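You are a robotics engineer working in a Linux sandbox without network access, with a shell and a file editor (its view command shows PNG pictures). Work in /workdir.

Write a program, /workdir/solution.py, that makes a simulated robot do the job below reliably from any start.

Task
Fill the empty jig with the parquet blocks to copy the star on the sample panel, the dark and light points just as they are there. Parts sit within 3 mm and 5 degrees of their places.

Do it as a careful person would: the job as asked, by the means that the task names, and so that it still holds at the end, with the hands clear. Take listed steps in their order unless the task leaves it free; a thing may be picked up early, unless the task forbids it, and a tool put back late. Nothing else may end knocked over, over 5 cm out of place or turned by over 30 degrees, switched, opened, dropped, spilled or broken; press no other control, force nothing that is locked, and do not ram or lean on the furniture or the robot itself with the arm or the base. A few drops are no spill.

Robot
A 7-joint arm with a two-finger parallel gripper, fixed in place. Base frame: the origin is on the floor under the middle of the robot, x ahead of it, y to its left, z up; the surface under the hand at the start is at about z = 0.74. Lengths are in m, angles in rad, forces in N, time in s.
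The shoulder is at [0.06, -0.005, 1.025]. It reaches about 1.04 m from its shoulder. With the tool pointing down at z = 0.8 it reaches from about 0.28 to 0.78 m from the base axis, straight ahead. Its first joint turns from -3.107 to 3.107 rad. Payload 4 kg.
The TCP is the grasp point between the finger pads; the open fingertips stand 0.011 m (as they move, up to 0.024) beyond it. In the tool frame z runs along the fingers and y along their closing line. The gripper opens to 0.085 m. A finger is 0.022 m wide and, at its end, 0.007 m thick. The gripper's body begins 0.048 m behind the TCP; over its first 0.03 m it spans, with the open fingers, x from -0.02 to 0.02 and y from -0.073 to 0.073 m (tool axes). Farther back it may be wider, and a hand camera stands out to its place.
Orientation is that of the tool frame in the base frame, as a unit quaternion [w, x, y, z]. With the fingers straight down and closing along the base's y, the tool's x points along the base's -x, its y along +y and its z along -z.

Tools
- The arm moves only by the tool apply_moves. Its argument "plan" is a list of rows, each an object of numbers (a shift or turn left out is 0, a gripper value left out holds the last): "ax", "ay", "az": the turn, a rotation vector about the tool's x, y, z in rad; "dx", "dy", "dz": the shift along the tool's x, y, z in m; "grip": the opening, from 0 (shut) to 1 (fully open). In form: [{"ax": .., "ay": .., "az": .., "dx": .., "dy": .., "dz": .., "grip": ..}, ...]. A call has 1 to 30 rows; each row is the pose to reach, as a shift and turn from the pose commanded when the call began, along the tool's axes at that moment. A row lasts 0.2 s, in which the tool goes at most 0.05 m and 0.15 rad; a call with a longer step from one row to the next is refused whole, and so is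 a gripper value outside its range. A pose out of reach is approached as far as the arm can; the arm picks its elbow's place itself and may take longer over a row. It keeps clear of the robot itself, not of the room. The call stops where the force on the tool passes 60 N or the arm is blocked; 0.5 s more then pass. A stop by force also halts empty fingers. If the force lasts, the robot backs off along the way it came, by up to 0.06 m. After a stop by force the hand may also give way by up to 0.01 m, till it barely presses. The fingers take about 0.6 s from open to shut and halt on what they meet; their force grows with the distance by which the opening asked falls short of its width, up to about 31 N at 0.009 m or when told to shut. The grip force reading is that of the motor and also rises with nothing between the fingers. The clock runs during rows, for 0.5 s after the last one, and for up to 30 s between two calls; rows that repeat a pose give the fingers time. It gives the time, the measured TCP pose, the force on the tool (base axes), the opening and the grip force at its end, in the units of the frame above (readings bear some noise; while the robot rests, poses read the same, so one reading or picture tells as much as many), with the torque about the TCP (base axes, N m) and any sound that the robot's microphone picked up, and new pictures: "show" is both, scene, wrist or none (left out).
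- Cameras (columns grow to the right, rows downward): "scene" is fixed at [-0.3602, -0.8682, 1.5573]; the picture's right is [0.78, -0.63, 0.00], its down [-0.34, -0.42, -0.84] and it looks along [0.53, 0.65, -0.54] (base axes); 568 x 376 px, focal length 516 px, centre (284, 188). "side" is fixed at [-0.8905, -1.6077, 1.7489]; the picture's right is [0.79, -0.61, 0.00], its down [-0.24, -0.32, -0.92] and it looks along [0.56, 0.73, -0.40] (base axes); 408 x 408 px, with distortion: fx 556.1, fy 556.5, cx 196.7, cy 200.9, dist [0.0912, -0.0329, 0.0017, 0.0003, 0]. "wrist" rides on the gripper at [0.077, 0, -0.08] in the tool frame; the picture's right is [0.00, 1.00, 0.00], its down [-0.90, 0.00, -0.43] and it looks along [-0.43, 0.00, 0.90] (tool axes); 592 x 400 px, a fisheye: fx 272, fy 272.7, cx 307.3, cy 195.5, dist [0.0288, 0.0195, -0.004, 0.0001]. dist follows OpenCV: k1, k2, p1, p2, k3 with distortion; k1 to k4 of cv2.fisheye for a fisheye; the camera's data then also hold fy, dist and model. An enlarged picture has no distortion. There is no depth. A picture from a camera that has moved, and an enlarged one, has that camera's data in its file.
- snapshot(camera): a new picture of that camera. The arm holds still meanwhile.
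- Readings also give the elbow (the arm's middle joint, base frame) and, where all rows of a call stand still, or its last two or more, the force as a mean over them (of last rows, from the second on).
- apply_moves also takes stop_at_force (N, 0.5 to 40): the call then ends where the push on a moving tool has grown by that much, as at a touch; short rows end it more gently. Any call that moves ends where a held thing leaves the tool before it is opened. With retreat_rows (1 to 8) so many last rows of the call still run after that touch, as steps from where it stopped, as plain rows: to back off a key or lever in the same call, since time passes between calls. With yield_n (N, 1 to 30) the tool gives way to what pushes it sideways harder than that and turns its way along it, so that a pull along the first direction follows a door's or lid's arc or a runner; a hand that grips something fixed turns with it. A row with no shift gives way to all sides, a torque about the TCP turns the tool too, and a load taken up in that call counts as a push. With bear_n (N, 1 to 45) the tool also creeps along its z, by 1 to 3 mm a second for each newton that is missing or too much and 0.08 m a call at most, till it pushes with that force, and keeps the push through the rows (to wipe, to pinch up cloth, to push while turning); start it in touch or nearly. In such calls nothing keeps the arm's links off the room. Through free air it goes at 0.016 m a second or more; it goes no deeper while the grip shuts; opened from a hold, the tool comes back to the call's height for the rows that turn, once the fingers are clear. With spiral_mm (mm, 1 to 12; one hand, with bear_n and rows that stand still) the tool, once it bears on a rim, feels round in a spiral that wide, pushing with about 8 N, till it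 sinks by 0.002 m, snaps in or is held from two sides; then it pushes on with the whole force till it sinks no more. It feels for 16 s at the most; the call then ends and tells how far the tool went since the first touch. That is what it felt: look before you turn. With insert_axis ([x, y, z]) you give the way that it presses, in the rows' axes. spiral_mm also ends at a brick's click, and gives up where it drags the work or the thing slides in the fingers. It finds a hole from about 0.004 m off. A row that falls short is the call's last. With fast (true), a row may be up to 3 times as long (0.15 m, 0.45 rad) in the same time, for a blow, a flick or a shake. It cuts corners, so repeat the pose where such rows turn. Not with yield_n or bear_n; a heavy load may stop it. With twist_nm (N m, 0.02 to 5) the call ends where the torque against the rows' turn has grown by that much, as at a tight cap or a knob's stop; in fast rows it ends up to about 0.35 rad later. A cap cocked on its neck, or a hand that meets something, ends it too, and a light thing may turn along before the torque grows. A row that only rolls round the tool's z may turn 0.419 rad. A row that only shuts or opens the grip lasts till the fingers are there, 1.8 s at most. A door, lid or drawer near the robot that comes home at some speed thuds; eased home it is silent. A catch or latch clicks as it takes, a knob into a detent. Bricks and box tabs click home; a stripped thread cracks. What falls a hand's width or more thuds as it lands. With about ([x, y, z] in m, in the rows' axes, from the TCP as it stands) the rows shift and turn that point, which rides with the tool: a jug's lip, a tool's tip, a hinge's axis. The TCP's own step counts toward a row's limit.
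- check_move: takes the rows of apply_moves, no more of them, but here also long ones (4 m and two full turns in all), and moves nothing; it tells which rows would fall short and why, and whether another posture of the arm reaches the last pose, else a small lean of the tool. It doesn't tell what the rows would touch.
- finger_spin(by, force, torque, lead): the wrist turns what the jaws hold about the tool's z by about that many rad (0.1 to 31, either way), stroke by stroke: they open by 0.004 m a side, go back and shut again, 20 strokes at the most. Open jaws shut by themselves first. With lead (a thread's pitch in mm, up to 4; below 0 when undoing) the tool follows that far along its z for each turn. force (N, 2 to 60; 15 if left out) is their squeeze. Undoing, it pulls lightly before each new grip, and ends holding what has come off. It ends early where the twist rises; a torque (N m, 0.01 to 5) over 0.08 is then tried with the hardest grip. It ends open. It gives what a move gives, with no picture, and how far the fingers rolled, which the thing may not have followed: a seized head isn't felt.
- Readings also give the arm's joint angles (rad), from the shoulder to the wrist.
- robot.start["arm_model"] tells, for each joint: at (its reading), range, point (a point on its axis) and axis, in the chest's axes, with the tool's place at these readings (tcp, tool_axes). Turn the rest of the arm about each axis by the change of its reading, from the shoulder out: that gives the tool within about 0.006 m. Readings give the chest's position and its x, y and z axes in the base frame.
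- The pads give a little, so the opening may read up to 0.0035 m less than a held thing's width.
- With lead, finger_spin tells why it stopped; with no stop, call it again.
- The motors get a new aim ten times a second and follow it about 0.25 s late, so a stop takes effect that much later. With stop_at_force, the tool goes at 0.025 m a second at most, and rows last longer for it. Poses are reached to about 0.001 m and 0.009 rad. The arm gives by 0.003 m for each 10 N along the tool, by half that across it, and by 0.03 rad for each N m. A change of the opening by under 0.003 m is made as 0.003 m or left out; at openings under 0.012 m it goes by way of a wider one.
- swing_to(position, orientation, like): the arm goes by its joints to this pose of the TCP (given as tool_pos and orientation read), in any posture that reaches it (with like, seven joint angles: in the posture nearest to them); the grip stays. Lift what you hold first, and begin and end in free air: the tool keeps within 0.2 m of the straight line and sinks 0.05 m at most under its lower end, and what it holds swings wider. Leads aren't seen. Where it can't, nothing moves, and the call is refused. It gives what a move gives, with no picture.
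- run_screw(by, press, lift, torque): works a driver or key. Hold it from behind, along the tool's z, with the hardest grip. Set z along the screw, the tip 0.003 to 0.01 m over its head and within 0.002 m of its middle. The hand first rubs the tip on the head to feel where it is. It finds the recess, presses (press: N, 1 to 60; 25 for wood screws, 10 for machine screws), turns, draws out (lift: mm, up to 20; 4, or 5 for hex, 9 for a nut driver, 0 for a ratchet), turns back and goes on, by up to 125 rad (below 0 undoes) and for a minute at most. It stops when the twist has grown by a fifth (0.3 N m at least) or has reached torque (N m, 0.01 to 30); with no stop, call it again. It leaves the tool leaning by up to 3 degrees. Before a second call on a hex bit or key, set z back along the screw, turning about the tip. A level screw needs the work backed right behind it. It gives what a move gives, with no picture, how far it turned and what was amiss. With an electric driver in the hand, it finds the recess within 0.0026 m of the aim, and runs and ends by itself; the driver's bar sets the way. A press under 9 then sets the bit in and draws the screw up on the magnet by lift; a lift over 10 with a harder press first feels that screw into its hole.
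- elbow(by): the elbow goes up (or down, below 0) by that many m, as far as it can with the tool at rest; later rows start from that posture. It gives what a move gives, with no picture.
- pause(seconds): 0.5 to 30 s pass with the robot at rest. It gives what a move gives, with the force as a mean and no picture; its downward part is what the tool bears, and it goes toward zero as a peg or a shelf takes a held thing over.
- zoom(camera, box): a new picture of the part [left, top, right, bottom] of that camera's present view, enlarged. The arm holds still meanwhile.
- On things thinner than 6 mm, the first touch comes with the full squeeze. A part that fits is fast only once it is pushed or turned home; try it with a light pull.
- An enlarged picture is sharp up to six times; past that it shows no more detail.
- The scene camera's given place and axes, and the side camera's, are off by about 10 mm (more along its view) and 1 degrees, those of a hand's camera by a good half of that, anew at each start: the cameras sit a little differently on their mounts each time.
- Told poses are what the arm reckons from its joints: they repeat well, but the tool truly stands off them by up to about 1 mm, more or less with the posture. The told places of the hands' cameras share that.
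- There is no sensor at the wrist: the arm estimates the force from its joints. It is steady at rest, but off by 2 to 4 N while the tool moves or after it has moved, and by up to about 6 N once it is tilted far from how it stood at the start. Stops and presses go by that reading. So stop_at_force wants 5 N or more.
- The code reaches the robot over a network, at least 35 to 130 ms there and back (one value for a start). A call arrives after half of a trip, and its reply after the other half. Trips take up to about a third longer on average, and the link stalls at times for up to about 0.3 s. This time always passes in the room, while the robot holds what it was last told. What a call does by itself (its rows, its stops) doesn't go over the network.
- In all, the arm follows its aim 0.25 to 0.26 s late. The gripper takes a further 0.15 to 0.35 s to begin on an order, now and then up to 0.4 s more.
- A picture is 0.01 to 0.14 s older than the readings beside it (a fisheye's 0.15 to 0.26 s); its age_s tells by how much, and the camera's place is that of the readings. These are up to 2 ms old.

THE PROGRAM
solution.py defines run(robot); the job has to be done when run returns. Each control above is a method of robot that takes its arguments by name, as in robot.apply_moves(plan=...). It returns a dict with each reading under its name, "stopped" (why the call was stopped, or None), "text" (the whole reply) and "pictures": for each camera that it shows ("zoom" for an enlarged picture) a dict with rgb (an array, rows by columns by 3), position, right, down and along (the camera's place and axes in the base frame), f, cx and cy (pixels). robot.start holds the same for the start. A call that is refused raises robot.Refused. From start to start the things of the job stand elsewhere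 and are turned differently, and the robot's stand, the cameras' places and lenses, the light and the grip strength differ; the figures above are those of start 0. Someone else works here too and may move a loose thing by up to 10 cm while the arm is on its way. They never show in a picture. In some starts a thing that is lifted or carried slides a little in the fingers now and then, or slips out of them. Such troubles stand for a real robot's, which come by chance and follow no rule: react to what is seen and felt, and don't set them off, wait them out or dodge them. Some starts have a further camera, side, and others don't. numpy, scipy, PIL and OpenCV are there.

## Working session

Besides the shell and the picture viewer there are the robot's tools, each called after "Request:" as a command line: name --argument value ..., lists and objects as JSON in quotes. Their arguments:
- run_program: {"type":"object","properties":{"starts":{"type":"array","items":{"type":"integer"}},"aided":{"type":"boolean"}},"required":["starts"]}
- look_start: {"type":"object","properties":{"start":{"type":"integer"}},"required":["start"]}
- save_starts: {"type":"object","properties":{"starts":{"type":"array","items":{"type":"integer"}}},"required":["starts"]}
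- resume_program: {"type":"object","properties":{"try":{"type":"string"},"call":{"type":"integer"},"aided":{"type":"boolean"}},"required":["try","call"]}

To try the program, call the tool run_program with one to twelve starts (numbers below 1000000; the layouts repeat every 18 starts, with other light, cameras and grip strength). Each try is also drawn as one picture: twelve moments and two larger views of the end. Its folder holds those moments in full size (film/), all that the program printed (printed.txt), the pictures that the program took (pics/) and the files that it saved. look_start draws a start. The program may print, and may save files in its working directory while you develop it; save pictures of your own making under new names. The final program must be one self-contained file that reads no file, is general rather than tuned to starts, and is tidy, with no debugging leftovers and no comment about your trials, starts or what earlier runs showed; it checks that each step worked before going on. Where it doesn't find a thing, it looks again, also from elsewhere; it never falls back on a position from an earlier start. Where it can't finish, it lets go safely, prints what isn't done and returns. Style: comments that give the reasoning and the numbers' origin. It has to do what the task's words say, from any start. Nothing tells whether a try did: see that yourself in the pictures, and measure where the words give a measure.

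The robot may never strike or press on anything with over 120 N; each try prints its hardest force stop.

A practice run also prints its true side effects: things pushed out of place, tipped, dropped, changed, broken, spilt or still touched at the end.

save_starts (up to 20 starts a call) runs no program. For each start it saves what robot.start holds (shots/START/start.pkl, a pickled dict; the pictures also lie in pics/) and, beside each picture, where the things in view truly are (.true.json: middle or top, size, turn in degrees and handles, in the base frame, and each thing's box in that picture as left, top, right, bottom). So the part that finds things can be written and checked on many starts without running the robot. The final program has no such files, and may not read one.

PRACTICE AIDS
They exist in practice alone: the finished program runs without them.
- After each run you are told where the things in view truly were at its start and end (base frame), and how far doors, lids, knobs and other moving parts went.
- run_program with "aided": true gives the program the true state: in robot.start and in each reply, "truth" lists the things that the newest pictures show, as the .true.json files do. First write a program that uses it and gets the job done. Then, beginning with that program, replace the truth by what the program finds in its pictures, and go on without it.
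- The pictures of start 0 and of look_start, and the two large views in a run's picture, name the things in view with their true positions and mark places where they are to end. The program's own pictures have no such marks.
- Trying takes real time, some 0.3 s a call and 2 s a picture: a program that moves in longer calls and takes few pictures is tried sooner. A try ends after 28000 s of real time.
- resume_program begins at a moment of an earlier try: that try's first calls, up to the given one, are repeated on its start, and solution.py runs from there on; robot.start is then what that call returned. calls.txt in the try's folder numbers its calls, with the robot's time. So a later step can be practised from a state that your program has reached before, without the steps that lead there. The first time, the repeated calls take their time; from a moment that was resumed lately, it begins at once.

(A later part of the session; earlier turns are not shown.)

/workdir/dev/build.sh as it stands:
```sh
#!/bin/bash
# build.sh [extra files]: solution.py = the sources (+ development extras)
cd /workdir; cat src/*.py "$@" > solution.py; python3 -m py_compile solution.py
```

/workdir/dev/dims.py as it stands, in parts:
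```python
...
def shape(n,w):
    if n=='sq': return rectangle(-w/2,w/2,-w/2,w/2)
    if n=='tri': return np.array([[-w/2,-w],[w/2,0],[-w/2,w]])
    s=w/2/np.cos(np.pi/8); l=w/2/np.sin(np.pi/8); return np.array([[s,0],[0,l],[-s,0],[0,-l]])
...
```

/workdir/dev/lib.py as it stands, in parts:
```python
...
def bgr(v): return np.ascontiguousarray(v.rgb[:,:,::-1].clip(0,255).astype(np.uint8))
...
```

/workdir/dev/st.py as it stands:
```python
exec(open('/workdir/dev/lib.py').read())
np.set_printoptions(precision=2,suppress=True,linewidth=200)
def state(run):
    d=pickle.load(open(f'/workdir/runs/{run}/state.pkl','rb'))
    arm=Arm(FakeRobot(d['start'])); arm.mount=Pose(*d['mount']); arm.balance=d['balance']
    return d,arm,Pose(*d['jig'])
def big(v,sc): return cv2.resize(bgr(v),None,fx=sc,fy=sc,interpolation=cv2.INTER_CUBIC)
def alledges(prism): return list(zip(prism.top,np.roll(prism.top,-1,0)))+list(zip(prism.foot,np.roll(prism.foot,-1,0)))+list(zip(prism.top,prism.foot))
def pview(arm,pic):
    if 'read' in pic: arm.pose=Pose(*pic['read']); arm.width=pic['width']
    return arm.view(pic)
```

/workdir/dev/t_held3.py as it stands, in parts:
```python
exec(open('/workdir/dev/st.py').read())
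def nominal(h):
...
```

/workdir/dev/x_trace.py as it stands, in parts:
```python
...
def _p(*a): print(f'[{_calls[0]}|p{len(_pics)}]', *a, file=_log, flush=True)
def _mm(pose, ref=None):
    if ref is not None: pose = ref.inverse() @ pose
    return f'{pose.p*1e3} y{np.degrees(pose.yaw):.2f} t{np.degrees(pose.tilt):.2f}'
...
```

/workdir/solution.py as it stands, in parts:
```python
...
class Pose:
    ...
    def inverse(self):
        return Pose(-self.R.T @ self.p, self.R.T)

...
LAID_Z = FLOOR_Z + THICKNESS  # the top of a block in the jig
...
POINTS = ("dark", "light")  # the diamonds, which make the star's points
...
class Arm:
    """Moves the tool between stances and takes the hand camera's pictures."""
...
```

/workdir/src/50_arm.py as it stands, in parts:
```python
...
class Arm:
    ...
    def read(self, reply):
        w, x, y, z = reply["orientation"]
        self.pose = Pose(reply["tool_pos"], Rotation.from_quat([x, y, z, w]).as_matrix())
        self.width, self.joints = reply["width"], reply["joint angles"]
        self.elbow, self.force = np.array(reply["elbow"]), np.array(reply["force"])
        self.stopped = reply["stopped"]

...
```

Request:
run_program --starts '[22,23,27,28]'

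```text
start 22: the program ran to its end; ended at 779 s after 705 calls; force stops 0; side effects: none; picture: runs/015_start22/film.png
truly, at the start (base frame, m): walnut diamond middle [0.617, 0.435, 0.751], turned -67.0 degrees; maple diamond middle [0.346, -0.148, 0.751], turned 108.0 degrees; walnut diamond middle [0.649, -0.144, 0.751], turned 173.0 degrees; maple diamond middle [0.477, 0.405, 0.751], turned -67.0 degrees; walnut diamond middle [0.293, 0.255, 0.751], turned -179.0 degrees; maple diamond middle [0.303, 0.129, 0.751], turned 167.0 degrees; walnut diamond middle [0.481, -0.114, 0.751], turned -101.0 degrees; maple diamond middle [0.432, 0.494, 0.751], turned 105.0 degrees; oak triangle middle [0.316, 0.564, 0.751], turned 169.0 degrees; oak triangle middle [0.445, -0.034, 0.751], turned -45.0 degrees; oak triangle middle [0.607, 0.554, 0.751], turned -175.0 degrees; oak triangle middle [0.638, 0.038, 0.751], turned -2.0 degrees; oak square middle [0.59, 0.34, 0.751], turned -25.0 degrees; oak square middle [0.353, 0.02, 0.751], turned -112.0 degrees; oak square middle [0.716, 0.508, 0.751], turned 157.0 degrees; oak square middle [0.558, 0.045, 0.751], turned 61.0 degrees
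truly, at the end (base frame, m): walnut diamond middle [0.446, 0.254, 0.763], turned 23.0 degrees; maple diamond middle [0.508, 0.19, 0.763], turned 68.0 degrees; walnut diamond middle [0.507, 0.228, 0.763], turned 114.0 degrees; maple diamond middle [0.482, 0.254, 0.763], turned 158.0 degrees; walnut diamond middle [0.419, 0.191, 0.763], turned 112.0 degrees; maple diamond middle [0.444, 0.165, 0.763], turned -22.0 degrees; walnut diamond middle [0.481, 0.166, 0.763], turned 23.0 degrees; maple diamond middle [0.419, 0.227, 0.763], turned -113.0 degrees; oak triangle middle [0.392, 0.21, 0.763], turned 180.0 degrees; oak triangle middle [0.464, 0.139, 0.763], turned -90.0 degrees; oak triangle middle [0.462, 0.281, 0.763], turned 90.0 degrees; oak triangle middle [0.534, 0.211, 0.763], turned 0.0 degrees; oak square middle [0.526, 0.273, 0.763], turned -90.0 degrees; oak square middle [0.4, 0.147, 0.763], turned 0.0 degrees; oak square middle [0.4, 0.273, 0.763], turned -90.0 degrees; oak square middle [0.526, 0.146, 0.763], turned 0.0 degrees
Setback: a square block slipped out of the fingers.
Setback: a square block slipped out of the fingers.
Setback: a dark block slipped out of the fingers.
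Done: all sixteen blocks lie in their places.
laid 16 calls 705 pics 238 secs 1246

start 23: the program ran to its end; ended at 663 s after 566 calls; force stops 0; side effects: none; picture: runs/015_start23/film.png
truly, at the start (base frame, m): walnut diamond middle [0.407, 0.277, 0.751], turned 14.0 degrees; maple diamond middle [0.457, 0.042, 0.751], turned -88.0 degrees; walnut diamond middle [0.402, 0.132, 0.751], turned -171.0 degrees; maple diamond middle [0.432, 0.468, 0.751], turned -81.0 degrees; walnut diamond middle [0.707, 0.373, 0.751], turned -104.0 degrees; maple diamond middle [0.435, -0.089, 0.751], turned -24.0 degrees; walnut diamond middle [0.514, -0.214, 0.751], turned 23.0 degrees; maple diamond middle [0.481, 0.553, 0.751], turned -117.0 degrees; oak triangle middle [0.572, 0.516, 0.751], turned -179.0 degrees; oak triangle middle [0.355, 0.004, 0.751], turned -6.0 degrees; oak triangle middle [0.6, 0.601, 0.751], turned -69.0 degrees; oak triangle middle [0.527, -0.081, 0.751], turned 149.0 degrees; oak square middle [0.699, 0.574, 0.751], turned 69.0 degrees; oak square middle [0.636, -0.034, 0.751], turned 22.0 degrees; oak square middle [0.698, 0.466, 0.751], turned 154.0 degrees; oak square middle [0.733, -0.064, 0.751], turned 3.0 degrees
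truly, at the end (base frame, m): walnut diamond middle [0.545, 0.254, 0.763], turned 22.0 degrees; maple diamond middle [0.545, 0.164, 0.763], turned -23.0 degrees; walnut diamond middle [0.519, 0.192, 0.763], turned -69.0 degrees; maple diamond middle [0.52, 0.228, 0.763], turned -113.0 degrees; walnut diamond middle [0.609, 0.228, 0.763], turned -68.0 degrees; maple diamond middle [0.607, 0.191, 0.763], turned -112.0 degrees; walnut diamond middle [0.582, 0.165, 0.763], turned -158.0 degrees; maple diamond middle [0.582, 0.254, 0.763], turned -21.0 degrees; oak triangle middle [0.562, 0.281, 0.763], turned 90.0 degrees; oak triangle middle [0.492, 0.211, 0.763], turned 180.0 degrees; oak triangle middle [0.634, 0.208, 0.763], turned 0.0 degrees; oak triangle middle [0.563, 0.139, 0.763], turned -90.0 degrees; oak square middle [0.5, 0.273, 0.763], turned 180.0 degrees; oak square middle [0.626, 0.146, 0.763], turned -90.0 degrees; oak square middle [0.626, 0.273, 0.763], turned 0.0 degrees; oak square middle [0.5, 0.146, 0.763], turned -90.0 degrees
Setback: the fingers did not close on the light block.
Done: all sixteen blocks lie in their places.
laid 16 calls 566 pics 179 secs 1029

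start 27: the program ran to its end; ended at 661 s after 543 calls; force stops 0; side effects: none; picture: runs/015_start27/film.png
truly, at the start (base frame, m): walnut diamond middle [0.42, 0.07, 0.751], turned 137.0 degrees; maple diamond middle [0.585, 0.074, 0.751], turned -1.0 degrees; walnut diamond middle [0.625, -0.051, 0.751], turned 138.0 degrees; maple diamond middle [0.266, 0.351, 0.751], turned -117.0 degrees; walnut diamond middle [0.095, 0.395, 0.751], turned 52.0 degrees; maple diamond middle [0.476, 0.021, 0.751], turned -41.0 degrees; walnut diamond middle [0.627, -0.168, 0.751], turned 41.0 degrees; maple diamond middle [0.186, 0.445, 0.751], turned -49.0 degrees; oak triangle middle [0.456, 0.449, 0.751], turned 56.0 degrees; oak triangle middle [0.684, 0.241, 0.751], turned -132.0 degrees; oak triangle middle [0.336, 0.476, 0.751], turned -159.0 degrees; oak triangle middle [0.767, 0.027, 0.751], turned 113.0 degrees; oak square middle [0.329, 0.64, 0.751], turned -168.0 degrees; oak square middle [0.755, 0.33, 0.751], turned 141.0 degrees; oak square middle [0.22, 0.543, 0.751], turned 130.0 degrees; oak square middle [0.799, 0.202, 0.751], turned -120.0 degrees
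truly, at the end (base frame, m): walnut diamond middle [0.442, 0.22, 0.763], turned -22.0 degrees; maple diamond middle [0.479, 0.22, 0.763], turned -157.0 degrees; walnut diamond middle [0.507, 0.245, 0.763], turned 69.0 degrees; maple diamond middle [0.443, 0.308, 0.763], turned 22.0 degrees; walnut diamond middle [0.479, 0.308, 0.763], turned 159.0 degrees; maple diamond middle [0.416, 0.245, 0.763], turned 113.0 degrees; walnut diamond middle [0.416, 0.281, 0.763], turned -113.0 degrees; maple diamond middle [0.506, 0.281, 0.763], turned -66.0 degrees; oak triangle middle [0.411, 0.314, 0.763], turned 135.0 degrees; oak triangle middle [0.512, 0.213, 0.763], turned -45.0 degrees; oak triangle middle [0.512, 0.314, 0.763], turned 45.0 degrees; oak triangle middle [0.411, 0.213, 0.763], turned -135.0 degrees; oak square middle [0.372, 0.264, 0.763], turned 45.0 degrees; oak square middle [0.551, 0.264, 0.763], turned -45.0 degrees; oak square middle [0.462, 0.353, 0.763], turned -135.0 degrees; oak square middle [0.462, 0.174, 0.763], turned 45.0 degrees
Done: all sixteen blocks lie in their places.
laid 16 calls 543 pics 140 secs 981

start 28: the program ran to its end; ended at 634 s after 537 calls; force stops 0; side effects: none; picture: runs/015_start28/film.png
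truly, at the start (base frame, m): walnut diamond middle [0.151, 0.527, 0.751], turned 108.0 degrees; maple diamond middle [0.263, 0.214, 0.751], turned 4.0 degrees; walnut diamond middle [0.371, 0.15, 0.751], turned 139.0 degrees; maple diamond middle [0.069, 0.459, 0.751], turned -113.0 degrees; walnut diamond middle [0.157, 0.339, 0.751], turned 60.0 degrees; maple diamond middle [0.501, 0.118, 0.751], turned 100.0 degrees; walnut diamond middle [0.415, 0.045, 0.751], turned 58.0 degrees; maple diamond middle [-0.026, 0.56, 0.751], turned 113.0 degrees; oak triangle middle [0.313, 0.69, 0.751], turned 117.0 degrees; oak triangle middle [0.486, 0.294, 0.751], turned 85.0 degrees; oak triangle middle [0.11, 0.632, 0.751], turned 153.0 degrees; oak triangle middle [0.606, 0.334, 0.751], turned 129.0 degrees; oak square middle [0.172, 0.745, 0.751], turned 76.0 degrees; oak square middle [0.561, 0.419, 0.751], turned -43.0 degrees; oak square middle [0.217, 0.626, 0.751], turned -106.0 degrees; oak square middle [0.726, 0.291, 0.751], turned 93.0 degrees
truly, at the end (base frame, m): walnut diamond middle [0.338, 0.449, 0.763], turned 158.0 degrees; maple diamond middle [0.339, 0.361, 0.763], turned -158.0 degrees; walnut diamond middle [0.302, 0.361, 0.763], turned 158.0 degrees; maple diamond middle [0.275, 0.387, 0.763], turned -68.0 degrees; walnut diamond middle [0.276, 0.424, 0.763], turned -112.0 degrees; maple diamond middle [0.365, 0.424, 0.763], turned 113.0 degrees; walnut diamond middle [0.365, 0.387, 0.763], turned 68.0 degrees; maple diamond middle [0.301, 0.45, 0.763], turned -157.0 degrees; oak triangle middle [0.37, 0.354, 0.763], turned -45.0 degrees; oak triangle middle [0.37, 0.456, 0.763], turned 45.0 degrees; oak triangle middle [0.27, 0.456,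 0.763], turned 135.0 degrees; oak triangle middle [0.27, 0.355, 0.763], turned -135.0 degrees; oak square middle [0.231, 0.405, 0.763], turned 135.0 degrees; oak square middle [0.41, 0.405, 0.763], turned -45.0 degrees; oak square middle [0.32, 0.495, 0.763], turned -45.0 degrees; oak square middle [0.32, 0.316, 0.763], turned 45.0 degrees
Setback: a square block slipped out of the fingers.
Done: all sixteen blocks lie in their places.
laid 16 calls 537 pics 160 secs 974
```

```bash
cd /workdir && for s in 22 23 27 28; do echo == $s; grep -E "survey|TROUBLE|STOPPED|hunt|find_stray|correct|rake|drag|park|measure_stray|SOUND| H |insert < (False|None)|measure_held < False" runs/015_start$s/trace.txt | cut -c1-420; done
```

```text
== 22
[27|p12] survey < n=16 ddddllllsssstttt jig [462.77 209.64 762.  ] y0.00 t0.00 mount [-0.48 -0.46 -3.58  1.78 -3.13 -6.34] easel [283.95   5.29 -22.  ] y18.47 t0.00 ddddllll [0.48 0.43 0.22 0.52]
[79|p23] STOPPED stopped in row 3: the held thing left the tool; the commanded pose is now t at [354.1  19.4 784.8] F [-0.2, 0.4, 2.0] w 0.0392
[79|p23] step TROUBLE a square block slipped out of the fingers
[80|p23] hunt > 0 ['square'] [-109.84 -190.19]
[87|p26] hunt < [] n=14
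[180|p45] park < triangle@[-120.  200.]
[196|p48] STOPPED stopped in row 7: the force on the tool changed by as much as was asked; th at [463.7 280.2 790.5] F [-0.6, -0.4, 2.2] w 0.0356
[223|p51] park < triangle@[-140.  220.]
[263|p57] park < square@[-120.  200.]
[271|p58] STOPPED stopped in row 2: the held thing left the tool; the commanded pose is now t at [343.  410.2 823.5] F [-0.2, 0.7, 0.2] w 0.0392
[271|p58] step TROUBLE a square block slipped out of the fingers
[272|p58] hunt > 0 ['square'] [-120.35  200.03]
[279|p61] hunt < [] n=9
[391|p92] correct > slot 12 err 0.21 proud False to [0.05 0.12]
[391|p92] drag > [18.6 43.9 12. ] by [0.08 1.62 0.  ] tw -0.018
[410|p104] correct > slot 4 err 0.61 proud False to [0. 0.]
[410|p104] drag > [76.51  1.79 12.  ] by [ 0.54 -2.27  0.  ] tw -0.001
[429|p116] correct > slot 4 err 0.41 proud False to [0. 0.]
[429|p116] drag > [76.36  1.21 12.  ] by [ 0.78 -1.66  0.  ] tw 0.000
[448|p128] correct > slot 12 err 0.21 proud False to [-0.1   0.32]
[448|p128] drag > [18.59 43.93 12.  ] by [-0.12  1.79  0.  ] tw -0.019
[525|p152] correct > slot 5 err 0.41 proud False to [0. 0.]
[525|p152] drag > [-1.23 76.45 12.  ] by [1.64 0.67 0.  ] tw -0.009
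[575|p173] STOPPED stopped in row 8: the held thing left the tool; the commanded pose is now t at [549.6 117.  824.4] F [-0.1, -0.6, 1.2] w 0.0241
[575|p173] step TROUBLE a dark block slipped out of the fingers
[576|p173] hunt > 0 ['dark'] [ 100.87 -130.08]
[585|p176] hunt < [] n=2
[640|p198] park < dark@[100. 200.]
[705|p238] inspect < 0:(-0.4,-0.5,0.1) 1:(0.5,-0.4,-0.0) 2:(0.4,0.6,-0.2) 3:(-0.4,0.2,0.1) 4:(-0.2,0.9,-0.1) 5:(-0.8,-0.6,0.5) 6:(0.3,0.3,-0.0) 7:(0.9,0.6,0.4) 8:(-0.8,-0.3,1.8) 9:(1.1,-1.3,0.9) 10:(0.6,-0.4,0.1) 11:(-0.4,0.5,0.8) 12:(0.3,-0.7,0.7) 13:(0.8,-1.4,-0.1) 14:(-0.1,-0.0,0.1) 15:(-0.4,-0.7,0.8) minq 0.75 err 0.40 H [-0.74 -0.49 -0.31 -0.76 -1.23 -1.47 -0.55 -0.43 -0.55 -0.2   0.19 -0.83 -1.24 -1.3  -1.36 -1
== 23
[27|p12] survey < n=16 ddddllllsssstttt jig [562.8  208.75 762.  ] y-0.06 t0.00 mount [-3.15  2.25 -5.39  0.79  8.15  7.72] easel [250.29   1.48 -22.  ] y2.73 t0.00 ddddllll [0.48 0.43 0.22 0.52]
[136|p33] park < square@[ 20. 180.]
[173|p39] park < triangle@[  0. 200.]
[209|p45] park < triangle@[  0. 200.]
[246|p51] park < square@[  0. 200.]
[292|p62] correct > slot 9 err 0.52 proud False to [ 0.07 -0.75]
[292|p62] drag > [-18.88  42.91  12.  ] by [0.49 1.73 0.  ] tw -0.021
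[409|p97] step TROUBLE the fingers did not close on the light block
[428|p112] correct > slot 15 err 0.45 proud False to [-0.78 -0.08]
[428|p112] drag > [ 43.05 -18.64  12.  ] by [ 1.57 -0.06  0.  ] tw 0.001
[507|p139] park < dark@[ 20. 180.]
[566|p179] inspect < 0:(-0.2,-0.3,-0.1) 1:(0.5,-0.3,0.0) 2:(0.4,0.3,-0.1) 3:(-0.3,0.3,-0.2) 4:(-0.3,-1.3,0.0) 5:(-1.0,-0.3,-0.1) 6:(0.5,1.1,0.3) 7:(0.4,0.4,-0.2) 8:(1.4,-0.5,-0.6) 9:(0.7,-0.6,0.3) 10:(0.5,0.6,-1.7) 11:(0.1,-0.4,-0.3) 12:(0.7,-0.5,1.4) 13:(1.5,-0.2,-0.5) 14:(0.6,-0.5,-0.3) 15:(-0.8,-0.0,0.3) minq 0.95 err 0.65 H [-0.72 -0.43 -0.27 -0.73 -0.62 -1.25  0.58 -0.64  0.08 -0.45  0.39  0.09 -1.4  -0.83 -1.15
== 27
[28|p12] survey < n=16 ddddllllsssstttt jig [461.58 262.82 762.  ] y45.06 t0.00 mount [-5.55  2.11 -0.44  0.05 12.43 13.08] easel [260.93  60.6  -22.  ] y-1.27 t0.00 ddddllll [0.48 0.43 0.22 0.52]
[108|p28] park < square@[ 120. -180.]
[145|p34] park < square@[ 100. -220.]
[183|p40] park < square@[ 60. 280.]
[219|p46] park < triangle@[  20. -340.]
[258|p52] park < square@[100. 280.]
[483|p100] park < dark@[-140.  280.]
[543|p140] inspect < 0:(-0.5,-0.5,0.0) 1:(0.4,-0.3,-0.0) 2:(0.5,0.3,0.0) 3:(-0.3,0.2,-0.0) 4:(-0.3,-0.1,0.0) 5:(0.1,-0.6,-0.3) 6:(0.4,-0.1,0.0) 7:(-0.2,0.5,-0.1) 8:(-0.9,0.3,0.9) 9:(-0.7,-0.6,-0.2) 10:(0.6,1.3,0.1) 11:(0.0,-0.0,1.3) 12:(-0.5,-0.6,-0.4) 13:(-0.8,0.7,0.2) 14:(-0.1,2.3,0.6) 15:(-1.3,-0.0,1.0) minq 0.85 err 0.59 H [-0.83 -0.43 -0.57 -0.68 -0.96 -0.89 -0.59 -0.46 -0.05 -0.36  1.56 -0.72 -1.25 -1.13 -1.19 
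== 28
[30|p12] survey < n=16 ddddllllsssstttt jig [320.99 405.26 762.  ] y45.02 t0.00 mount [ 1.6  -1.97  1.03  7.06 -5.73 -7.99] easel [249.43  24.72 -22.  ] y8.41 t0.00 ddddllll [0.49 0.43 0.22 0.52]
[157|p38] park < triangle@[ 80. 240.]
[196|p44] park < square@[ 60. 280.]
[232|p50] park < square@[ 140. -340.]
[240|p51] STOPPED stopped in row 3: the held thing left the tool; the commanded pose is now t at [660.1 263.7 823.1] F [0.8, 0.0, -0.9] w 0.0391
[240|p51] step TROUBLE a square block slipped out of the fingers
[241|p51] hunt > 0 ['square'] [ 139.46 -340.31]
[250|p54] hunt < [] n=9
[334|p79] correct > slot 14 err 0.66 proud False to [0.09 0.63]
[334|p79] drag > [-19.3  -42.62  12.  ] by [ 1.01 -2.09  0.  ] tw 0.005
[537|p160] inspect < 0:(-0.4,-0.2,0.1) 1:(0.3,-0.4,-0.1) 2:(0.4,0.3,-0.0) 3:(-0.3,0.2,0.0) 4:(-0.3,0.8,0.1) 5:(-0.2,-0.3,0.1) 6:(0.5,-0.4,0.3) 7:(-0.7,0.4,0.4) 8:(-1.6,-0.0,0.7) 9:(0.2,-0.7,0.5) 10:(0.6,0.4,0.3) 11:(0.1,0.3,0.0) 12:(-0.3,0.2,0.3) 13:(0.3,0.4,-0.3) 14:(0.6,1.0,-0.2) 15:(-0.1,0.8,0.8) minq 0.97 err 0.38 H [-0.18 -0.91 -0.87 -0.81 -0.31 -0.84  0.13 -0.04  0.04 -0.39  0.14 -0.34 -1.11 -1.36 -1.51 -1.1 ]
```

```bash
cd /workdir && cat > dev/x_drop.py <<'EOF'


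# ---- development: injected drops over the jig
_rng = np.random.default_rng(); _left = [6]; _plan = {}
_send = Arm.send
def _send2(self, poses, width=None, **o):
    j = _J[0]
    if j.held and width is None and _left[0] > 0 and len(poses) > 2 and not o:
        key = _plan.setdefault('n', 0)
        over = [i for i, p in enumerate(poses) if np.abs(j.room.jig.inverse()(p.p)[:2]).max() < 0.12 and (p @ j.held.pose).p[2] > LAID_Z + 0.028]
        if over and _rng.random() < (0.10 if j.held.kind not in POINTS else 0.22):
            _left[0] -= 1
            i = int(_rng.choice(over))
            _send(self, poses[:i + 1])
            _p('INJECT', j.held.kind, _mm(self.pose @ j.held.pose, j.room.jig))
            _send(self, [self.aim] * 4, self.width + 0.006)
            _send(self, [self.aim] * 2, j.squeeze)
            self.stopped = 'injected'
            return False
    return _send(self, poses, width, **o)
Arm.send = _send2
EOF
dev/build.sh dev/x_trace.py dev/x_drop.py; tail -3 solution.py
```

```text
            return False
    return _send(self, poses, width, **o)
Arm.send = _send2
```

Request:
run_program --starts '[0,1,2,3]'

```text
start 0: the program ran to its end; ended at 1490 s after 983 calls; force stops 0; side effects: none; picture: runs/016_start0/film.png
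truly, at the start (base frame, m): walnut diamond middle [0.446, 0.192, 0.751], turned 77.0 degrees; maple diamond middle [0.449, -0.183, 0.751], turned -165.0 degrees; walnut diamond middle [0.413, -0.415, 0.751], turned -118.0 degrees; maple diamond middle [0.326, 0.269, 0.751], turned -74.0 degrees; walnut diamond middle [0.306, -0.013, 0.751], turned -153.0 degrees; maple diamond middle [0.336, -0.217, 0.751], turned -96.0 degrees; walnut diamond middle [0.302, -0.412, 0.751], turned 7.0 degrees; maple diamond middle [0.455, 0.367, 0.751], turned 92.0 degrees; oak triangle middle [0.559, 0.138, 0.751], turned 43.0 degrees; oak triangle middle [0.632, -0.158, 0.751], turned 169.0 degrees; oak triangle middle [0.68, 0.203, 0.751], turned -126.0 degrees; oak triangle middle [0.517, -0.342, 0.751], turned -179.0 degrees; oak square middle [0.694, 0.317, 0.751], turned -23.0 degrees; oak square middle [0.549, -0.157, 0.751], turned 41.0 degrees; oak square middle [0.593, 0.352, 0.751], turned -149.0 degrees; oak square middle [0.727, -0.18, 0.751], turned 142.0 degrees
truly, at the end (base frame, m): walnut diamond middle [0.445, 0.055, 0.763], turned -156.0 degrees; maple diamond middle [0.443, -0.034, 0.763], turned 158.0 degrees; walnut diamond middle [0.48, -0.032, 0.777], turned -162.0 degrees; maple diamond middle [0.417, 0.028, 0.763], turned 67.0 degrees; walnut diamond middle [0.306, -0.013, 0.751], turned -153.0 degrees; maple diamond middle [0.507, -0.007, 0.763], turned -112.0 degrees; walnut diamond middle [0.302, -0.412, 0.751], turned 7.0 degrees; maple diamond middle [0.482, 0.055, 0.763], turned -22.0 degrees; oak triangle middle [0.392, 0.009, 0.763], turned 180.0 degrees; oak triangle middle [0.534, 0.01, 0.763], turned 0.0 degrees; oak triangle middle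 [0.464, 0.081, 0.763], turned 90.0 degrees; oak triangle middle [0.463, -0.061, 0.763], turned -90.0 degrees; oak square middle [0.4, 0.073, 0.763], turned -180.0 degrees; oak square middle [0.526, -0.054, 0.763], turned 0.0 degrees; oak square middle [0.526, 0.073, 0.763], turned 0.0 degrees; oak square middle [0.4, -0.053, 0.763], turned 90.0 degrees
Setback: a triangle block slipped out of the fingers.
Setback: a square block slipped out of the fingers.
Setback: a square block slipped out of the fingers.
Setback: a dark block slipped out of the fingers.
Setback: a dark block slipped out of the fingers.
Setback: a light block slipped out of the fingers.
Setback: the fingers did not close on the light block.
Setback: the fingers did not close on the light block.
Setback: the fingers did not close on the light block.
Setback: the fingers did not close on the light block.
Giving up: a dark block slipped out of the fingers.
Not done: a dark block is not laid; a dark block is not laid; a dark block is not laid.
laid 13 calls 983 pics 325 secs 2562

start 1: the program ran to its end; ended at 1142 s after 866 calls; force stops 0; side effects: none; picture: runs/016_start1/film.png
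truly, at the start (base frame, m): walnut diamond middle [-0.002, 0.514, 0.751], turned 149.0 degrees; maple diamond middle [0.215, 0.323, 0.751], turned -32.0 degrees; walnut diamond middle [0.085, 0.391, 0.751], turned -170.0 degrees; maple diamond middle [0.023, 0.638, 0.751], turned -51.0 degrees; walnut diamond middle [0.072, 0.595, 0.751], turned 137.0 degrees; maple diamond middle [0.299, 0.198, 0.751], turned 128.0 degrees; walnut diamond middle [0.435, 0.464, 0.751], turned -143.0 degrees; maple diamond middle [-0.07, 0.741, 0.751], turned -40.0 degrees; oak triangle middle [0.141, 0.68, 0.751], turned -145.0 degrees; oak triangle middle [0.417, 0.216, 0.751], turned 18.0 degrees; oak triangle middle [0.056, 0.797, 0.751], turned 40.0 degrees; oak triangle middle [0.407, 0.104, 0.751], turned 76.0 degrees; oak square middle [0.254, 0.821, 0.751], turned 23.0 degrees; oak square middle [0.352, 0.292, 0.751], turned 109.0 degrees; oak square middle [0.137, 0.847, 0.751], turned -95.0 degrees; oak square middle [0.525, 0.325, 0.751], turned -120.0 degrees
truly, at the end (base frame, m): walnut diamond middle [0.232, 0.555, 0.763], turned 158.0 degrees; maple diamond middle [0.232, 0.467, 0.763], turned 22.0 degrees; walnut diamond middle [0.17, 0.529, 0.763], turned -113.0 degrees; maple diamond middle [0.195, 0.556, 0.763], turned 21.0 degrees; walnut diamond middle [0.196, 0.467, 0.763], turned 158.0 degrees; maple diamond middle [0.169, 0.492, 0.763], turned 113.0 degrees; walnut diamond middle [0.259, 0.492, 0.763], turned 68.0 degrees; maple diamond middle [0.258, 0.529, 0.763], turned 113.0 degrees; oak triangle middle [0.164, 0.561, 0.763], turned 135.0 degrees; oak triangle middle [0.264, 0.46, 0.763], turned -45.0 degrees; oak triangle middle [0.265,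 0.561, 0.763], turned 45.0 degrees; oak triangle middle [0.164, 0.461, 0.763], turned -135.0 degrees; oak square middle [0.214, 0.601, 0.763], turned 45.0 degrees; oak square middle [0.214, 0.422, 0.763], turned 45.0 degrees; oak square middle [0.125, 0.511, 0.763], turned 45.0 degrees; oak square middle [0.304, 0.511, 0.763], turned -135.0 degrees
Setback: the fingers did not close on the triangle block.
Setback: a square block slipped out of the fingers.
Setback: a square block slipped out of the fingers.
Setback: a triangle block slipped out of the fingers.
Setback: a triangle block slipped out of the fingers.
Setback: a dark block slipped out of the fingers.
Setback: a dark block slipped out of the fingers.
Done: all sixteen blocks lie in their places.
laid 16 calls 866 pics 270 secs 1982

start 2: the program ran to its end; ended at 1190 s after 849 calls; force stops 0; side effects: none; picture: runs/016_start2/film.png
truly, at the start (base frame, m): walnut diamond middle [0.474, 0.395, 0.751], turned -85.0 degrees; maple diamond middle [0.457, -0.02, 0.751], turned 121.0 degrees; walnut diamond middle [0.327, -0.071, 0.751], turned -92.0 degrees; maple diamond middle [0.301, 0.223, 0.751], turned -169.0 degrees; walnut diamond middle [0.32, 0.433, 0.751], turned -108.0 degrees; maple diamond middle [0.42, -0.178, 0.751], turned -98.0 degrees; walnut diamond middle [0.301, 0.014, 0.751], turned -19.0 degrees; maple diamond middle [0.355, 0.508, 0.751], turned -82.0 degrees; oak triangle middle [0.49, 0.316, 0.751], turned -116.0 degrees; oak triangle middle [0.559, -0.194, 0.751], turned 125.0 degrees; oak triangle middle [0.551, 0.488, 0.751], turned 60.0 degrees; oak triangle middle [0.311, -0.276, 0.751], turned 77.0 degrees; oak square middle [0.654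, 0.379, 0.751], turned -180.0 degrees; oak square middle [0.661, 0.002, 0.751], turned -102.0 degrees; oak square middle [0.641, 0.482, 0.751], turned -144.0 degrees; oak square middle [0.585, -0.082, 0.751], turned 59.0 degrees
truly, at the end (base frame, m): walnut diamond middle [0.474, 0.395, 0.751], turned -85.0 degrees; maple diamond middle [0.448, 0.118, 0.763], turned -26.0 degrees; walnut diamond middle [0.327, -0.071, 0.751], turned -92.0 degrees; maple diamond middle [0.419, 0.178, 0.763], turned 68.0 degrees; walnut diamond middle [0.32, 0.433, 0.751], turned -108.0 degrees; maple diamond middle [0.42, -0.178, 0.751], turned -98.0 degrees; walnut diamond middle [0.296, 0.014, 0.751], turned -12.0 degrees; maple diamond middle [0.355, 0.508, 0.751], turned -82.0 degrees; oak triangle middle [0.464, 0.231, 0.763], turned 90.0 degrees; oak triangle middle [0.464, 0.089, 0.763], turned -90.0 degrees; oak triangle middle [0.534, 0.161, 0.763], turned 0.0 degrees; oak triangle middle [0.392, 0.16, 0.763], turned 180.0 degrees; oak square middle [0.526, 0.223, 0.763], turned -90.0 degrees; oak square middle [0.526, 0.097, 0.763], turned 180.0 degrees; oak square middle [0.4, 0.223, 0.763], turned 0.0 degrees; oak square middle [0.4, 0.097, 0.763], turned 0.0 degrees
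Setback: a square block slipped out of the fingers.
Setback: a square block slipped out of the fingers.
Setback: a light block slipped out of the fingers.
Giving up: a light block slipped out of the fingers.
Not done: a dark block is not laid; a dark block is not laid; a dark block is not laid; a dark block is not laid; a light block is not laid; a light block is not laid; a light block is not laid.
laid 9 calls 849 pics 276 secs 2034

start 3: the program ran to its end; ended at 959 s after 874 calls; force stops 0; side effects: none; picture: runs/016_start3/film.png
truly, at the start (base frame, m): walnut diamond middle [0.432, 0.323, 0.751], turned -28.0 degrees; maple diamond middle [0.444, 0.054, 0.751], turned 71.0 degrees; walnut diamond middle [0.455, -0.021, 0.751], turned 94.0 degrees; maple diamond middle [0.428, 0.457, 0.751], turned 136.0 degrees; walnut diamond middle [0.453, 0.546, 0.751], turned -99.0 degrees; maple diamond middle [0.483, -0.103, 0.751], turned 93.0 degrees; walnut diamond middle [0.599, -0.113, 0.751], turned 106.0 degrees; maple diamond middle [0.466, 0.658, 0.751], turned -39.0 degrees; oak triangle middle [0.576, 0.607, 0.751], turned 116.0 degrees; oak triangle middle [0.405, 0.182, 0.751], turned 50.0 degrees; oak triangle middle [0.611, 0.53, 0.751], turned 102.0 degrees; oak triangle middle [0.755, -0.048, 0.751], turned -77.0 degrees; oak square middle [0.583, 0.432, 0.751], turned 66.0 degrees; oak square middle [0.566, 0.053, 0.751], turned -176.0 degrees; oak square middle [0.745, 0.563, 0.751], turned 157.0 degrees; oak square middle [0.733, 0.06, 0.751], turned -25.0 degrees
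truly, at the end (base frame, m): walnut diamond middle [0.607, 0.278, 0.763], turned -68.0 degrees; maple diamond middle [0.544, 0.215, 0.763], turned 159.0 degrees; walnut diamond middle [0.581, 0.216, 0.763], turned 23.0 degrees; maple diamond middle [0.518, 0.278, 0.763], turned 67.0 degrees; walnut diamond middle [0.544, 0.303, 0.763], turned -158.0 degrees; maple diamond middle [0.608, 0.242, 0.763], turned 67.0 degrees; walnut diamond middle [0.517, 0.241, 0.763], turned -67.0 degrees; maple diamond middle [0.582, 0.306, 0.763], turned 157.0 degrees; oak triangle middle [0.634, 0.261, 0.763], turned 0.0 degrees; oak triangle middle [0.492, 0.261, 0.763], turned 180.0 degrees; oak triangle middle [0.563, 0.331, 0.763], turned 90.0 degrees; oak triangle middle [0.563, 0.188, 0.763], turned -90.0 degrees; oak square middle [0.626, 0.323, 0.763], turned -90.0 degrees; oak square middle [0.626, 0.196, 0.763], turned 90.0 degrees; oak square middle [0.5, 0.323, 0.763], turned 90.0 degrees; oak square middle [0.5, 0.196, 0.763], turned 180.0 degrees
Setback: a square block slipped out of the fingers.
Setback: a triangle block slipped out of the fingers.
Setback: a triangle block slipped out of the fingers.
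Setback: a triangle block slipped out of the fingers.
Setback: a triangle block slipped out of the fingers.
Setback: a light block slipped out of the fingers.
Setback: a light block slipped out of the fingers.
Setback: a dark block slipped out of the fingers.
Setback: a light block slipped out of the fingers.
Done: all sixteen blocks lie in their places.
laid 16 calls 874 pics 333 secs 1867
```

```bash
cd /workdir; for s in 0 2; do echo == $s; grep -E "INJECT|TROUBLE|STOPPED|hunt >|find_stray|correct|rake|drag|measure_stray|insert < (False|None)|measure_held < False" runs/016_start$s/trace.txt | cut -c1-150 | awk '{print}' | tail -n 75 | head -n 48; done
```

```text
== 0
[610|p180] hunt > 0 ['light'] [-39.8   8.8]
[617|p183] find_stray < 0.86 light@[-39.63  10.12] z775.5 t5.4
[619|p184] measure_stray < q1.0 light@[-39.85   9.69] z774.0 t0.0
[621|p185] measure_stray < q0.98 light@[-39.62   9.74] z774.9 t4.2
[621|p185] rake > light@[-39.62   9.74] z774.9 t4.2
[621|p185] drag > [-39.62   9.74  12.88] by [-12.92 -21.4    0.  ] tw 0.000
[626|p185] hunt > 0 ['light'] [-39.5    8.95]
[633|p188] find_stray < 0.86 light@[-39.38   9.67] z777.3 t4.9
[635|p189] measure_stray < q1.0 light@[-39.37   8.89] z774.0 t0.0
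[637|p190] measure_stray < q1.0 light@[-39.2    8.77] z774.0 t0.0
[637|p190] rake > light@[-39.2    8.77] z774.0 t0.0
[637|p190] drag > [-39.2    8.77  12.  ] by [ -2.84 -24.84   0.  ] tw 0.000
[641|p190] STOPPED stopped in row 8: the force on the tool changed by as much as was asked; th at [423.2   3.5 797.6] F [0.7, 0.9, 0.8] w 0.0
[642|p190] hunt > 0 ['light'] [-39.2    8.77]
[650|p193] find_stray < 0.84 light@[-38.46   9.05] z775.5 t2.7
[652|p194] measure_stray < q0.99 light@[-39.72   8.88] z774.0 t0.0
[654|p195] measure_stray < q0.96 light@[-39.66   9.21] z774.4 t5.6
[654|p195] rake > light@[-39.66   9.21] z774.4 t5.6
[654|p195] drag > [-39.66   9.21  12.43] by [-11.32 -22.29   0.  ] tw 0.000
[659|p195] hunt > 0 ['light'] [-38.75   9.79]
[666|p198] find_stray < 0.81 light@[-40.12   8.94] z775.6 t4.4
[668|p199] measure_stray < q1.0 light@[-39.19   8.83] z774.0 t0.0
[670|p200] measure_stray < q0.94 light@[-39.54   9.05] z776.0 t7.6
[672|p201] measure_stray < q1.0 light@[-38.83   8.44] z774.0 t0.0
[675|p202] measure_stray < q1.0 light@[-39.46   8.48] z776.0 t3.6
[675|p202] rake > light@[-39.46   8.48] z776.0 t3.6
[675|p202] drag > [-39.46   8.48  14.05] by [ -9.66 -23.06   0.  ] tw 0.000
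[680|p202] hunt > 0 ['light'] [-39.39   9.17]
[687|p205] find_stray < 0.82 light@[-39.38   9.91] z776.8 t5.4
[689|p206] measure_stray < q1.0 light@[-39.49   9.58] z774.0 t0.0
[691|p207] measure_stray < q1.0 light@[-39.3    9.49] z774.7 t5.4
[691|p207] rake > light@[-39.3    9.49] z774.7 t5.4
[691|p207] drag > [-39.3    9.49  12.73] by [  0.81 -24.99   0.  ] tw 0.000
[696|p207] hunt > 0 ['light'] [-39.46   8.47]
[703|p210] find_stray < 0.83 light@[-38.68   9.04] z777.3 t3.1
[705|p211] measure_stray < q1.0 light@[-39.19   7.88] z774.0 t0.0
[707|p212] measure_stray < q0.91 light@[-38.65   8.2 ] z774.8 t7.7
[707|p212] rake > light@[-38.65   8.2 ] z774.8 t7.7
[707|p212] drag > [-38.65   8.2   12.84] by [ -7.96 -23.7    0.  ] tw 0.000
[712|p212] hunt > 0 ['light'] [-39.48   9.41]
[719|p215] find_stray < 0.83 light@[-39.02   8.74] z775.1 t1.5
[721|p216] measure_stray < q1.0 light@[-38.88   8.26] z774.1 t5.8
[723|p217] measure_stray < q1.0 light@[-39.18   8.26] z774.0 t0.0
[723|p217] rake > light@[-39.18   8.26] z774.0 t0.0
[723|p217] drag > [-39.18   8.26  12.  ] by [  2.63 -24.86   0.  ] tw 0.000
[727|p217] STOPPED stopped in row 4: the force on the tool changed by as much as was asked; th at [424.8  12.  797.6] F [-1.4, 1.1, 5.3] w 0.0
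[728|p217] hunt > 0 ['light'] [-39.18   8.26]
[735|p220] find_stray < 0.80 light@[-38.74   9.01] z776.1 t2.3
== 2
[550|p162] rake > light@[-133.79 -123.72] z758.7 t89.9
[550|p162] drag > [-108.13 -133.96   14.97] by [17.77 17.58  0.  ] tw 0.000
[555|p162] hunt > 0 ['light'] [-125.97 -115.99]
[562|p165] find_stray < 0.89 light@[-122.77 -102.78] z757.4 t88.8
[564|p166] measure_stray < q0.53 light@[-122.63  -99.56] z760.7 t81.3
[566|p167] measure_stray < q0.56 light@[-124.83  -97.87] z762.0 t82.5
[566|p167] rake > light@[-124.83  -97.87] z762.0 t82.5
[566|p167] drag > [-115.89 -125.28   16.25] by [17.4  17.65  0.  ] tw 0.000
[571|p167] hunt > 0 ['light'] [-132.48 -105.63]
[578|p170] find_stray < 0.90 light@[-125.39  -96.1 ] z758.4 t88.4
[580|p171] measure_stray < q0.99 light@[-125.89  -95.04] z759.2 t89.5
[582|p172] measure_stray < q0.99 light@[-126.03  -95.24] z759.6 t89.6
[582|p172] rake > light@[-126.03  -95.24] z759.6 t89.6
[582|p172] drag > [-115.2  -120.91   15.47] by [17.23 18.11  0.  ] tw 0.000
[587|p172] hunt > 0 ['light'] [-133.61 -103.21]
[594|p175] find_stray < 0.91 light@[-131.25  -89.01] z757.7 t88.9
[596|p176] measure_stray < q0.64 light@[-130.99  -89.51] z760.1 t89.9
[598|p177] measure_stray < q0.64 light@[-130.94  -89.53] z760.4 t89.9
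[598|p177] rake > light@[-130.94  -89.53] z760.4 t89.9
[598|p177] drag > [-119.08 -114.85   16.15] by [16.66 18.64  0.  ] tw 0.000
[603|p177] hunt > 0 ['light'] [-138.27  -97.73]
[610|p180] find_stray < 0.90 light@[-132.16  -82.08] z757.3 t89.4
[612|p181] measure_stray < q1.0 light@[-132.27  -81.57] z759.0 t89.7
[614|p182] measure_stray < q1.0 light@[-132.23  -81.84] z759.1 t89.7
[614|p182] rake > light@[-132.23  -81.84] z759.1 t89.7
[614|p182] drag > [-117.79 -105.83   14.81] by [14.56 20.32  0.  ] tw 0.000
[619|p182] hunt > 0 ['light'] [-138.63  -90.78]
[627|p185] find_stray < 0.89 light@[-140.56  -69.72] z759.5 t89.2
[629|p186] measure_stray < q0.66 light@[-142.51  -68.73] z762.8 t88.6
[631|p187] measure_stray < q0.63 light@[-143.4  -68.5] z764.2 t87.9
[631|p187] rake > light@[-143.4  -68.5] z764.2 t87.9
[631|p187] drag > [-120.09  -91.18   21.66] by [11.41 22.22  0.  ] tw 0.000
[636|p187] hunt > 0 ['light'] [-148.42  -78.28]
[645|p190] find_stray < 0.88 light@[-151.4   -88.64] z759.4 t89.4
[647|p191] measure_stray < q0.67 light@[-151.11  -89.08] z758.3 t89.8
[649|p192] measure_stray < q0.67 light@[-150.81  -88.89] z758.4 t89.7
[649|p192] rake > light@[-150.81  -88.89] z758.4 t89.7
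[649|p192] drag > [-123.13  -90.93   14.46] by [11.64 22.12  0.  ] tw 0.000
[654|p192] hunt > 0 ['light'] [-145.69  -79.16]
[661|p195] find_stray < 0.90 light@[-150.12  -58.77] z757.7 t89.1
[663|p196] measure_stray < q0.64 light@[-149.87  -58.93] z760.0 t89.9
[665|p197] measure_stray < q0.63 light@[-148.86  -58.93] z759.2 t88.8
[665|p197] rake > light@[-148.86  -58.93] z759.2 t88.8
[665|p197] drag > [-129.92  -78.45   16.05] by [ 8.98 23.33  0.  ] tw 0.000
[670|p197] hunt > 0 ['light'] [-152.81  -69.19]
[677|p200] find_stray < 0.89 light@[-156.64  -49.19] z758.0 t89.6
[679|p201] measure_stray < q1.0 light@[-156.51  -49.4 ] z758.8 t89.4
[681|p202] measure_stray < q1.0 light@[-156.39  -49.38] z759.0 t89.5
```

```bash
cd /workdir && cat > dev/v5.py <<'EOF'
exec(open('/workdir/dev/st.py').read())
ims=[]
for a in sys.argv[1:]:
    run,ns=a.split(':'); d,arm,jig=state(run)
    for n in ns.split(','):
        v=pview(arm,d['pics'][int(n)-1]); im=bgr(v); im=cv2.resize(im,(int(400*im.shape[1]/im.shape[0]),400))
        cv2.putText(im,f'{run} p{n}',(5,15),0,0.5,(0,255,0),1); ims.append(im)
rows=[];cur=[];w=0
for im in ims:
    if w+im.shape[1]>1600: rows.append(cur);cur=[];w=0
    cur.append(im);w+=im.shape[1]
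rows.append(cur); rows=[np.hstack(r) for r in rows]; W=max(r.shape[1] for r in rows)
cv2.imwrite('/tmp/v.png',np.vstack([np.pad(r,((0,0),(0,W-r.shape[1]),(0,0))) for r in rows]))
EOF
python3 dev/v5.py 016_start0:181,184,320 016_start2:168,171,202; grep -E "INJECT|TROUBLE|take >|park|lay" runs/016_start0/trace.txt | cut -c1-170 | tail -n 32
```

```text
[387|p108] take > dark@[-12.03 185.16] c0.00 upTrue st[ 0.45  0.19  0.78 -0.69  0.   -0.  ] open52
[392|p108] lay > slot 9 dark
[397|p110] INJECT dark [-17.95  44.36  40.68] y-68.20 t0.16
[399|p110] step TROUBLE a dark block slipped out of the fingers
[442|p137] take > light@[-136.93  259.49] c0.00 upTrue st[ 0.33  0.27  0.78 -0.11  0.   -0.  ] open52
[447|p137] lay > slot 13 light
[449|p137] step TROUBLE a light block slipped out of the fingers
[462|p142] take > light@[-38.03  19.08] z780.0 t48.4 c4.17 upFalse st[ 0.39  0.06  0.81  0.02 -0.42 -0.02] open38
[467|p142] step TROUBLE the fingers did not close on the light block
[470|p143] take > light@[-37.26  17.49] z777.1 t43.6 c3.57 upFalse st[ 0.39  0.05  0.81 -0.05 -0.32 -0.01] open42
[475|p143] step TROUBLE the fingers did not close on the light block
[478|p144] take > light@[-36.87  17.85] z778.1 t39.7 c3.07 upFalse st[ 0.39  0.05  0.81 -0.22 -0.31  0.08] open34
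[483|p144] step TROUBLE the fingers did not close on the light block
[487|p145] take > light@[-36.45  18.81] z777.6 t30.1 c3.42 upFalse st[ 0.39  0.05  0.8  -0.16 -0.16 -0.03] open42
[492|p145] step TROUBLE the fingers did not close on the light block
[862|p293] take > light@[-11.83 -38.79] z774.0 t0.0 c1.40 upFalse st[ 0.46 -0.02  0.79  1.44 -0.56  0.29] open54
[873|p293] park < light@[   0. -180.]
[888|p305] take > light@[  -1.17 -179.99] c0.00 upTrue st[ 0.46 -0.17  0.78  1.4   0.   -0.  ] open52
[893|p305] lay > slot 14 light
[904|p308] lay < True [-0.43 -0.26] 0.36
[910|p311] take > light@[-126.2  -227.69] c0.00 upTrue st[ 0.34 -0.22  0.78 -0.49  0.   -0.  ] open52
[915|p311] lay > slot 15 light
[925|p314] lay < True [-0.12 -0.04] 0.16
[932|p317] take > light@[ -8.22 357.25] c0.30 upFalse st[ 0.45  0.36  0.77  3.56  0.12 -0.27] open52
[946|p317] park < light@[-20. 280.]
[949|p318] take > light@[-20.54 280.1 ] c0.00 upTrue st[ 0.44  0.29  0.78  3.15  0.   -0.  ] open52
[955|p318] lay > slot 12 light
[965|p321] lay < True [0.7  0.54] 0.80
[971|p324] take > dark@[ -50.   -424.62] c0.00 upTrue st[ 0.41 -0.42  0.78 -0.09  0.   -0.  ] open52
[977|p324] lay > slot 11 dark
[980|p325] INJECT dark [ 18.48 -43.38  47.55] y106.37 t0.26
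[982|p325] step TROUBLE a dark block slipped out of the fingers
```

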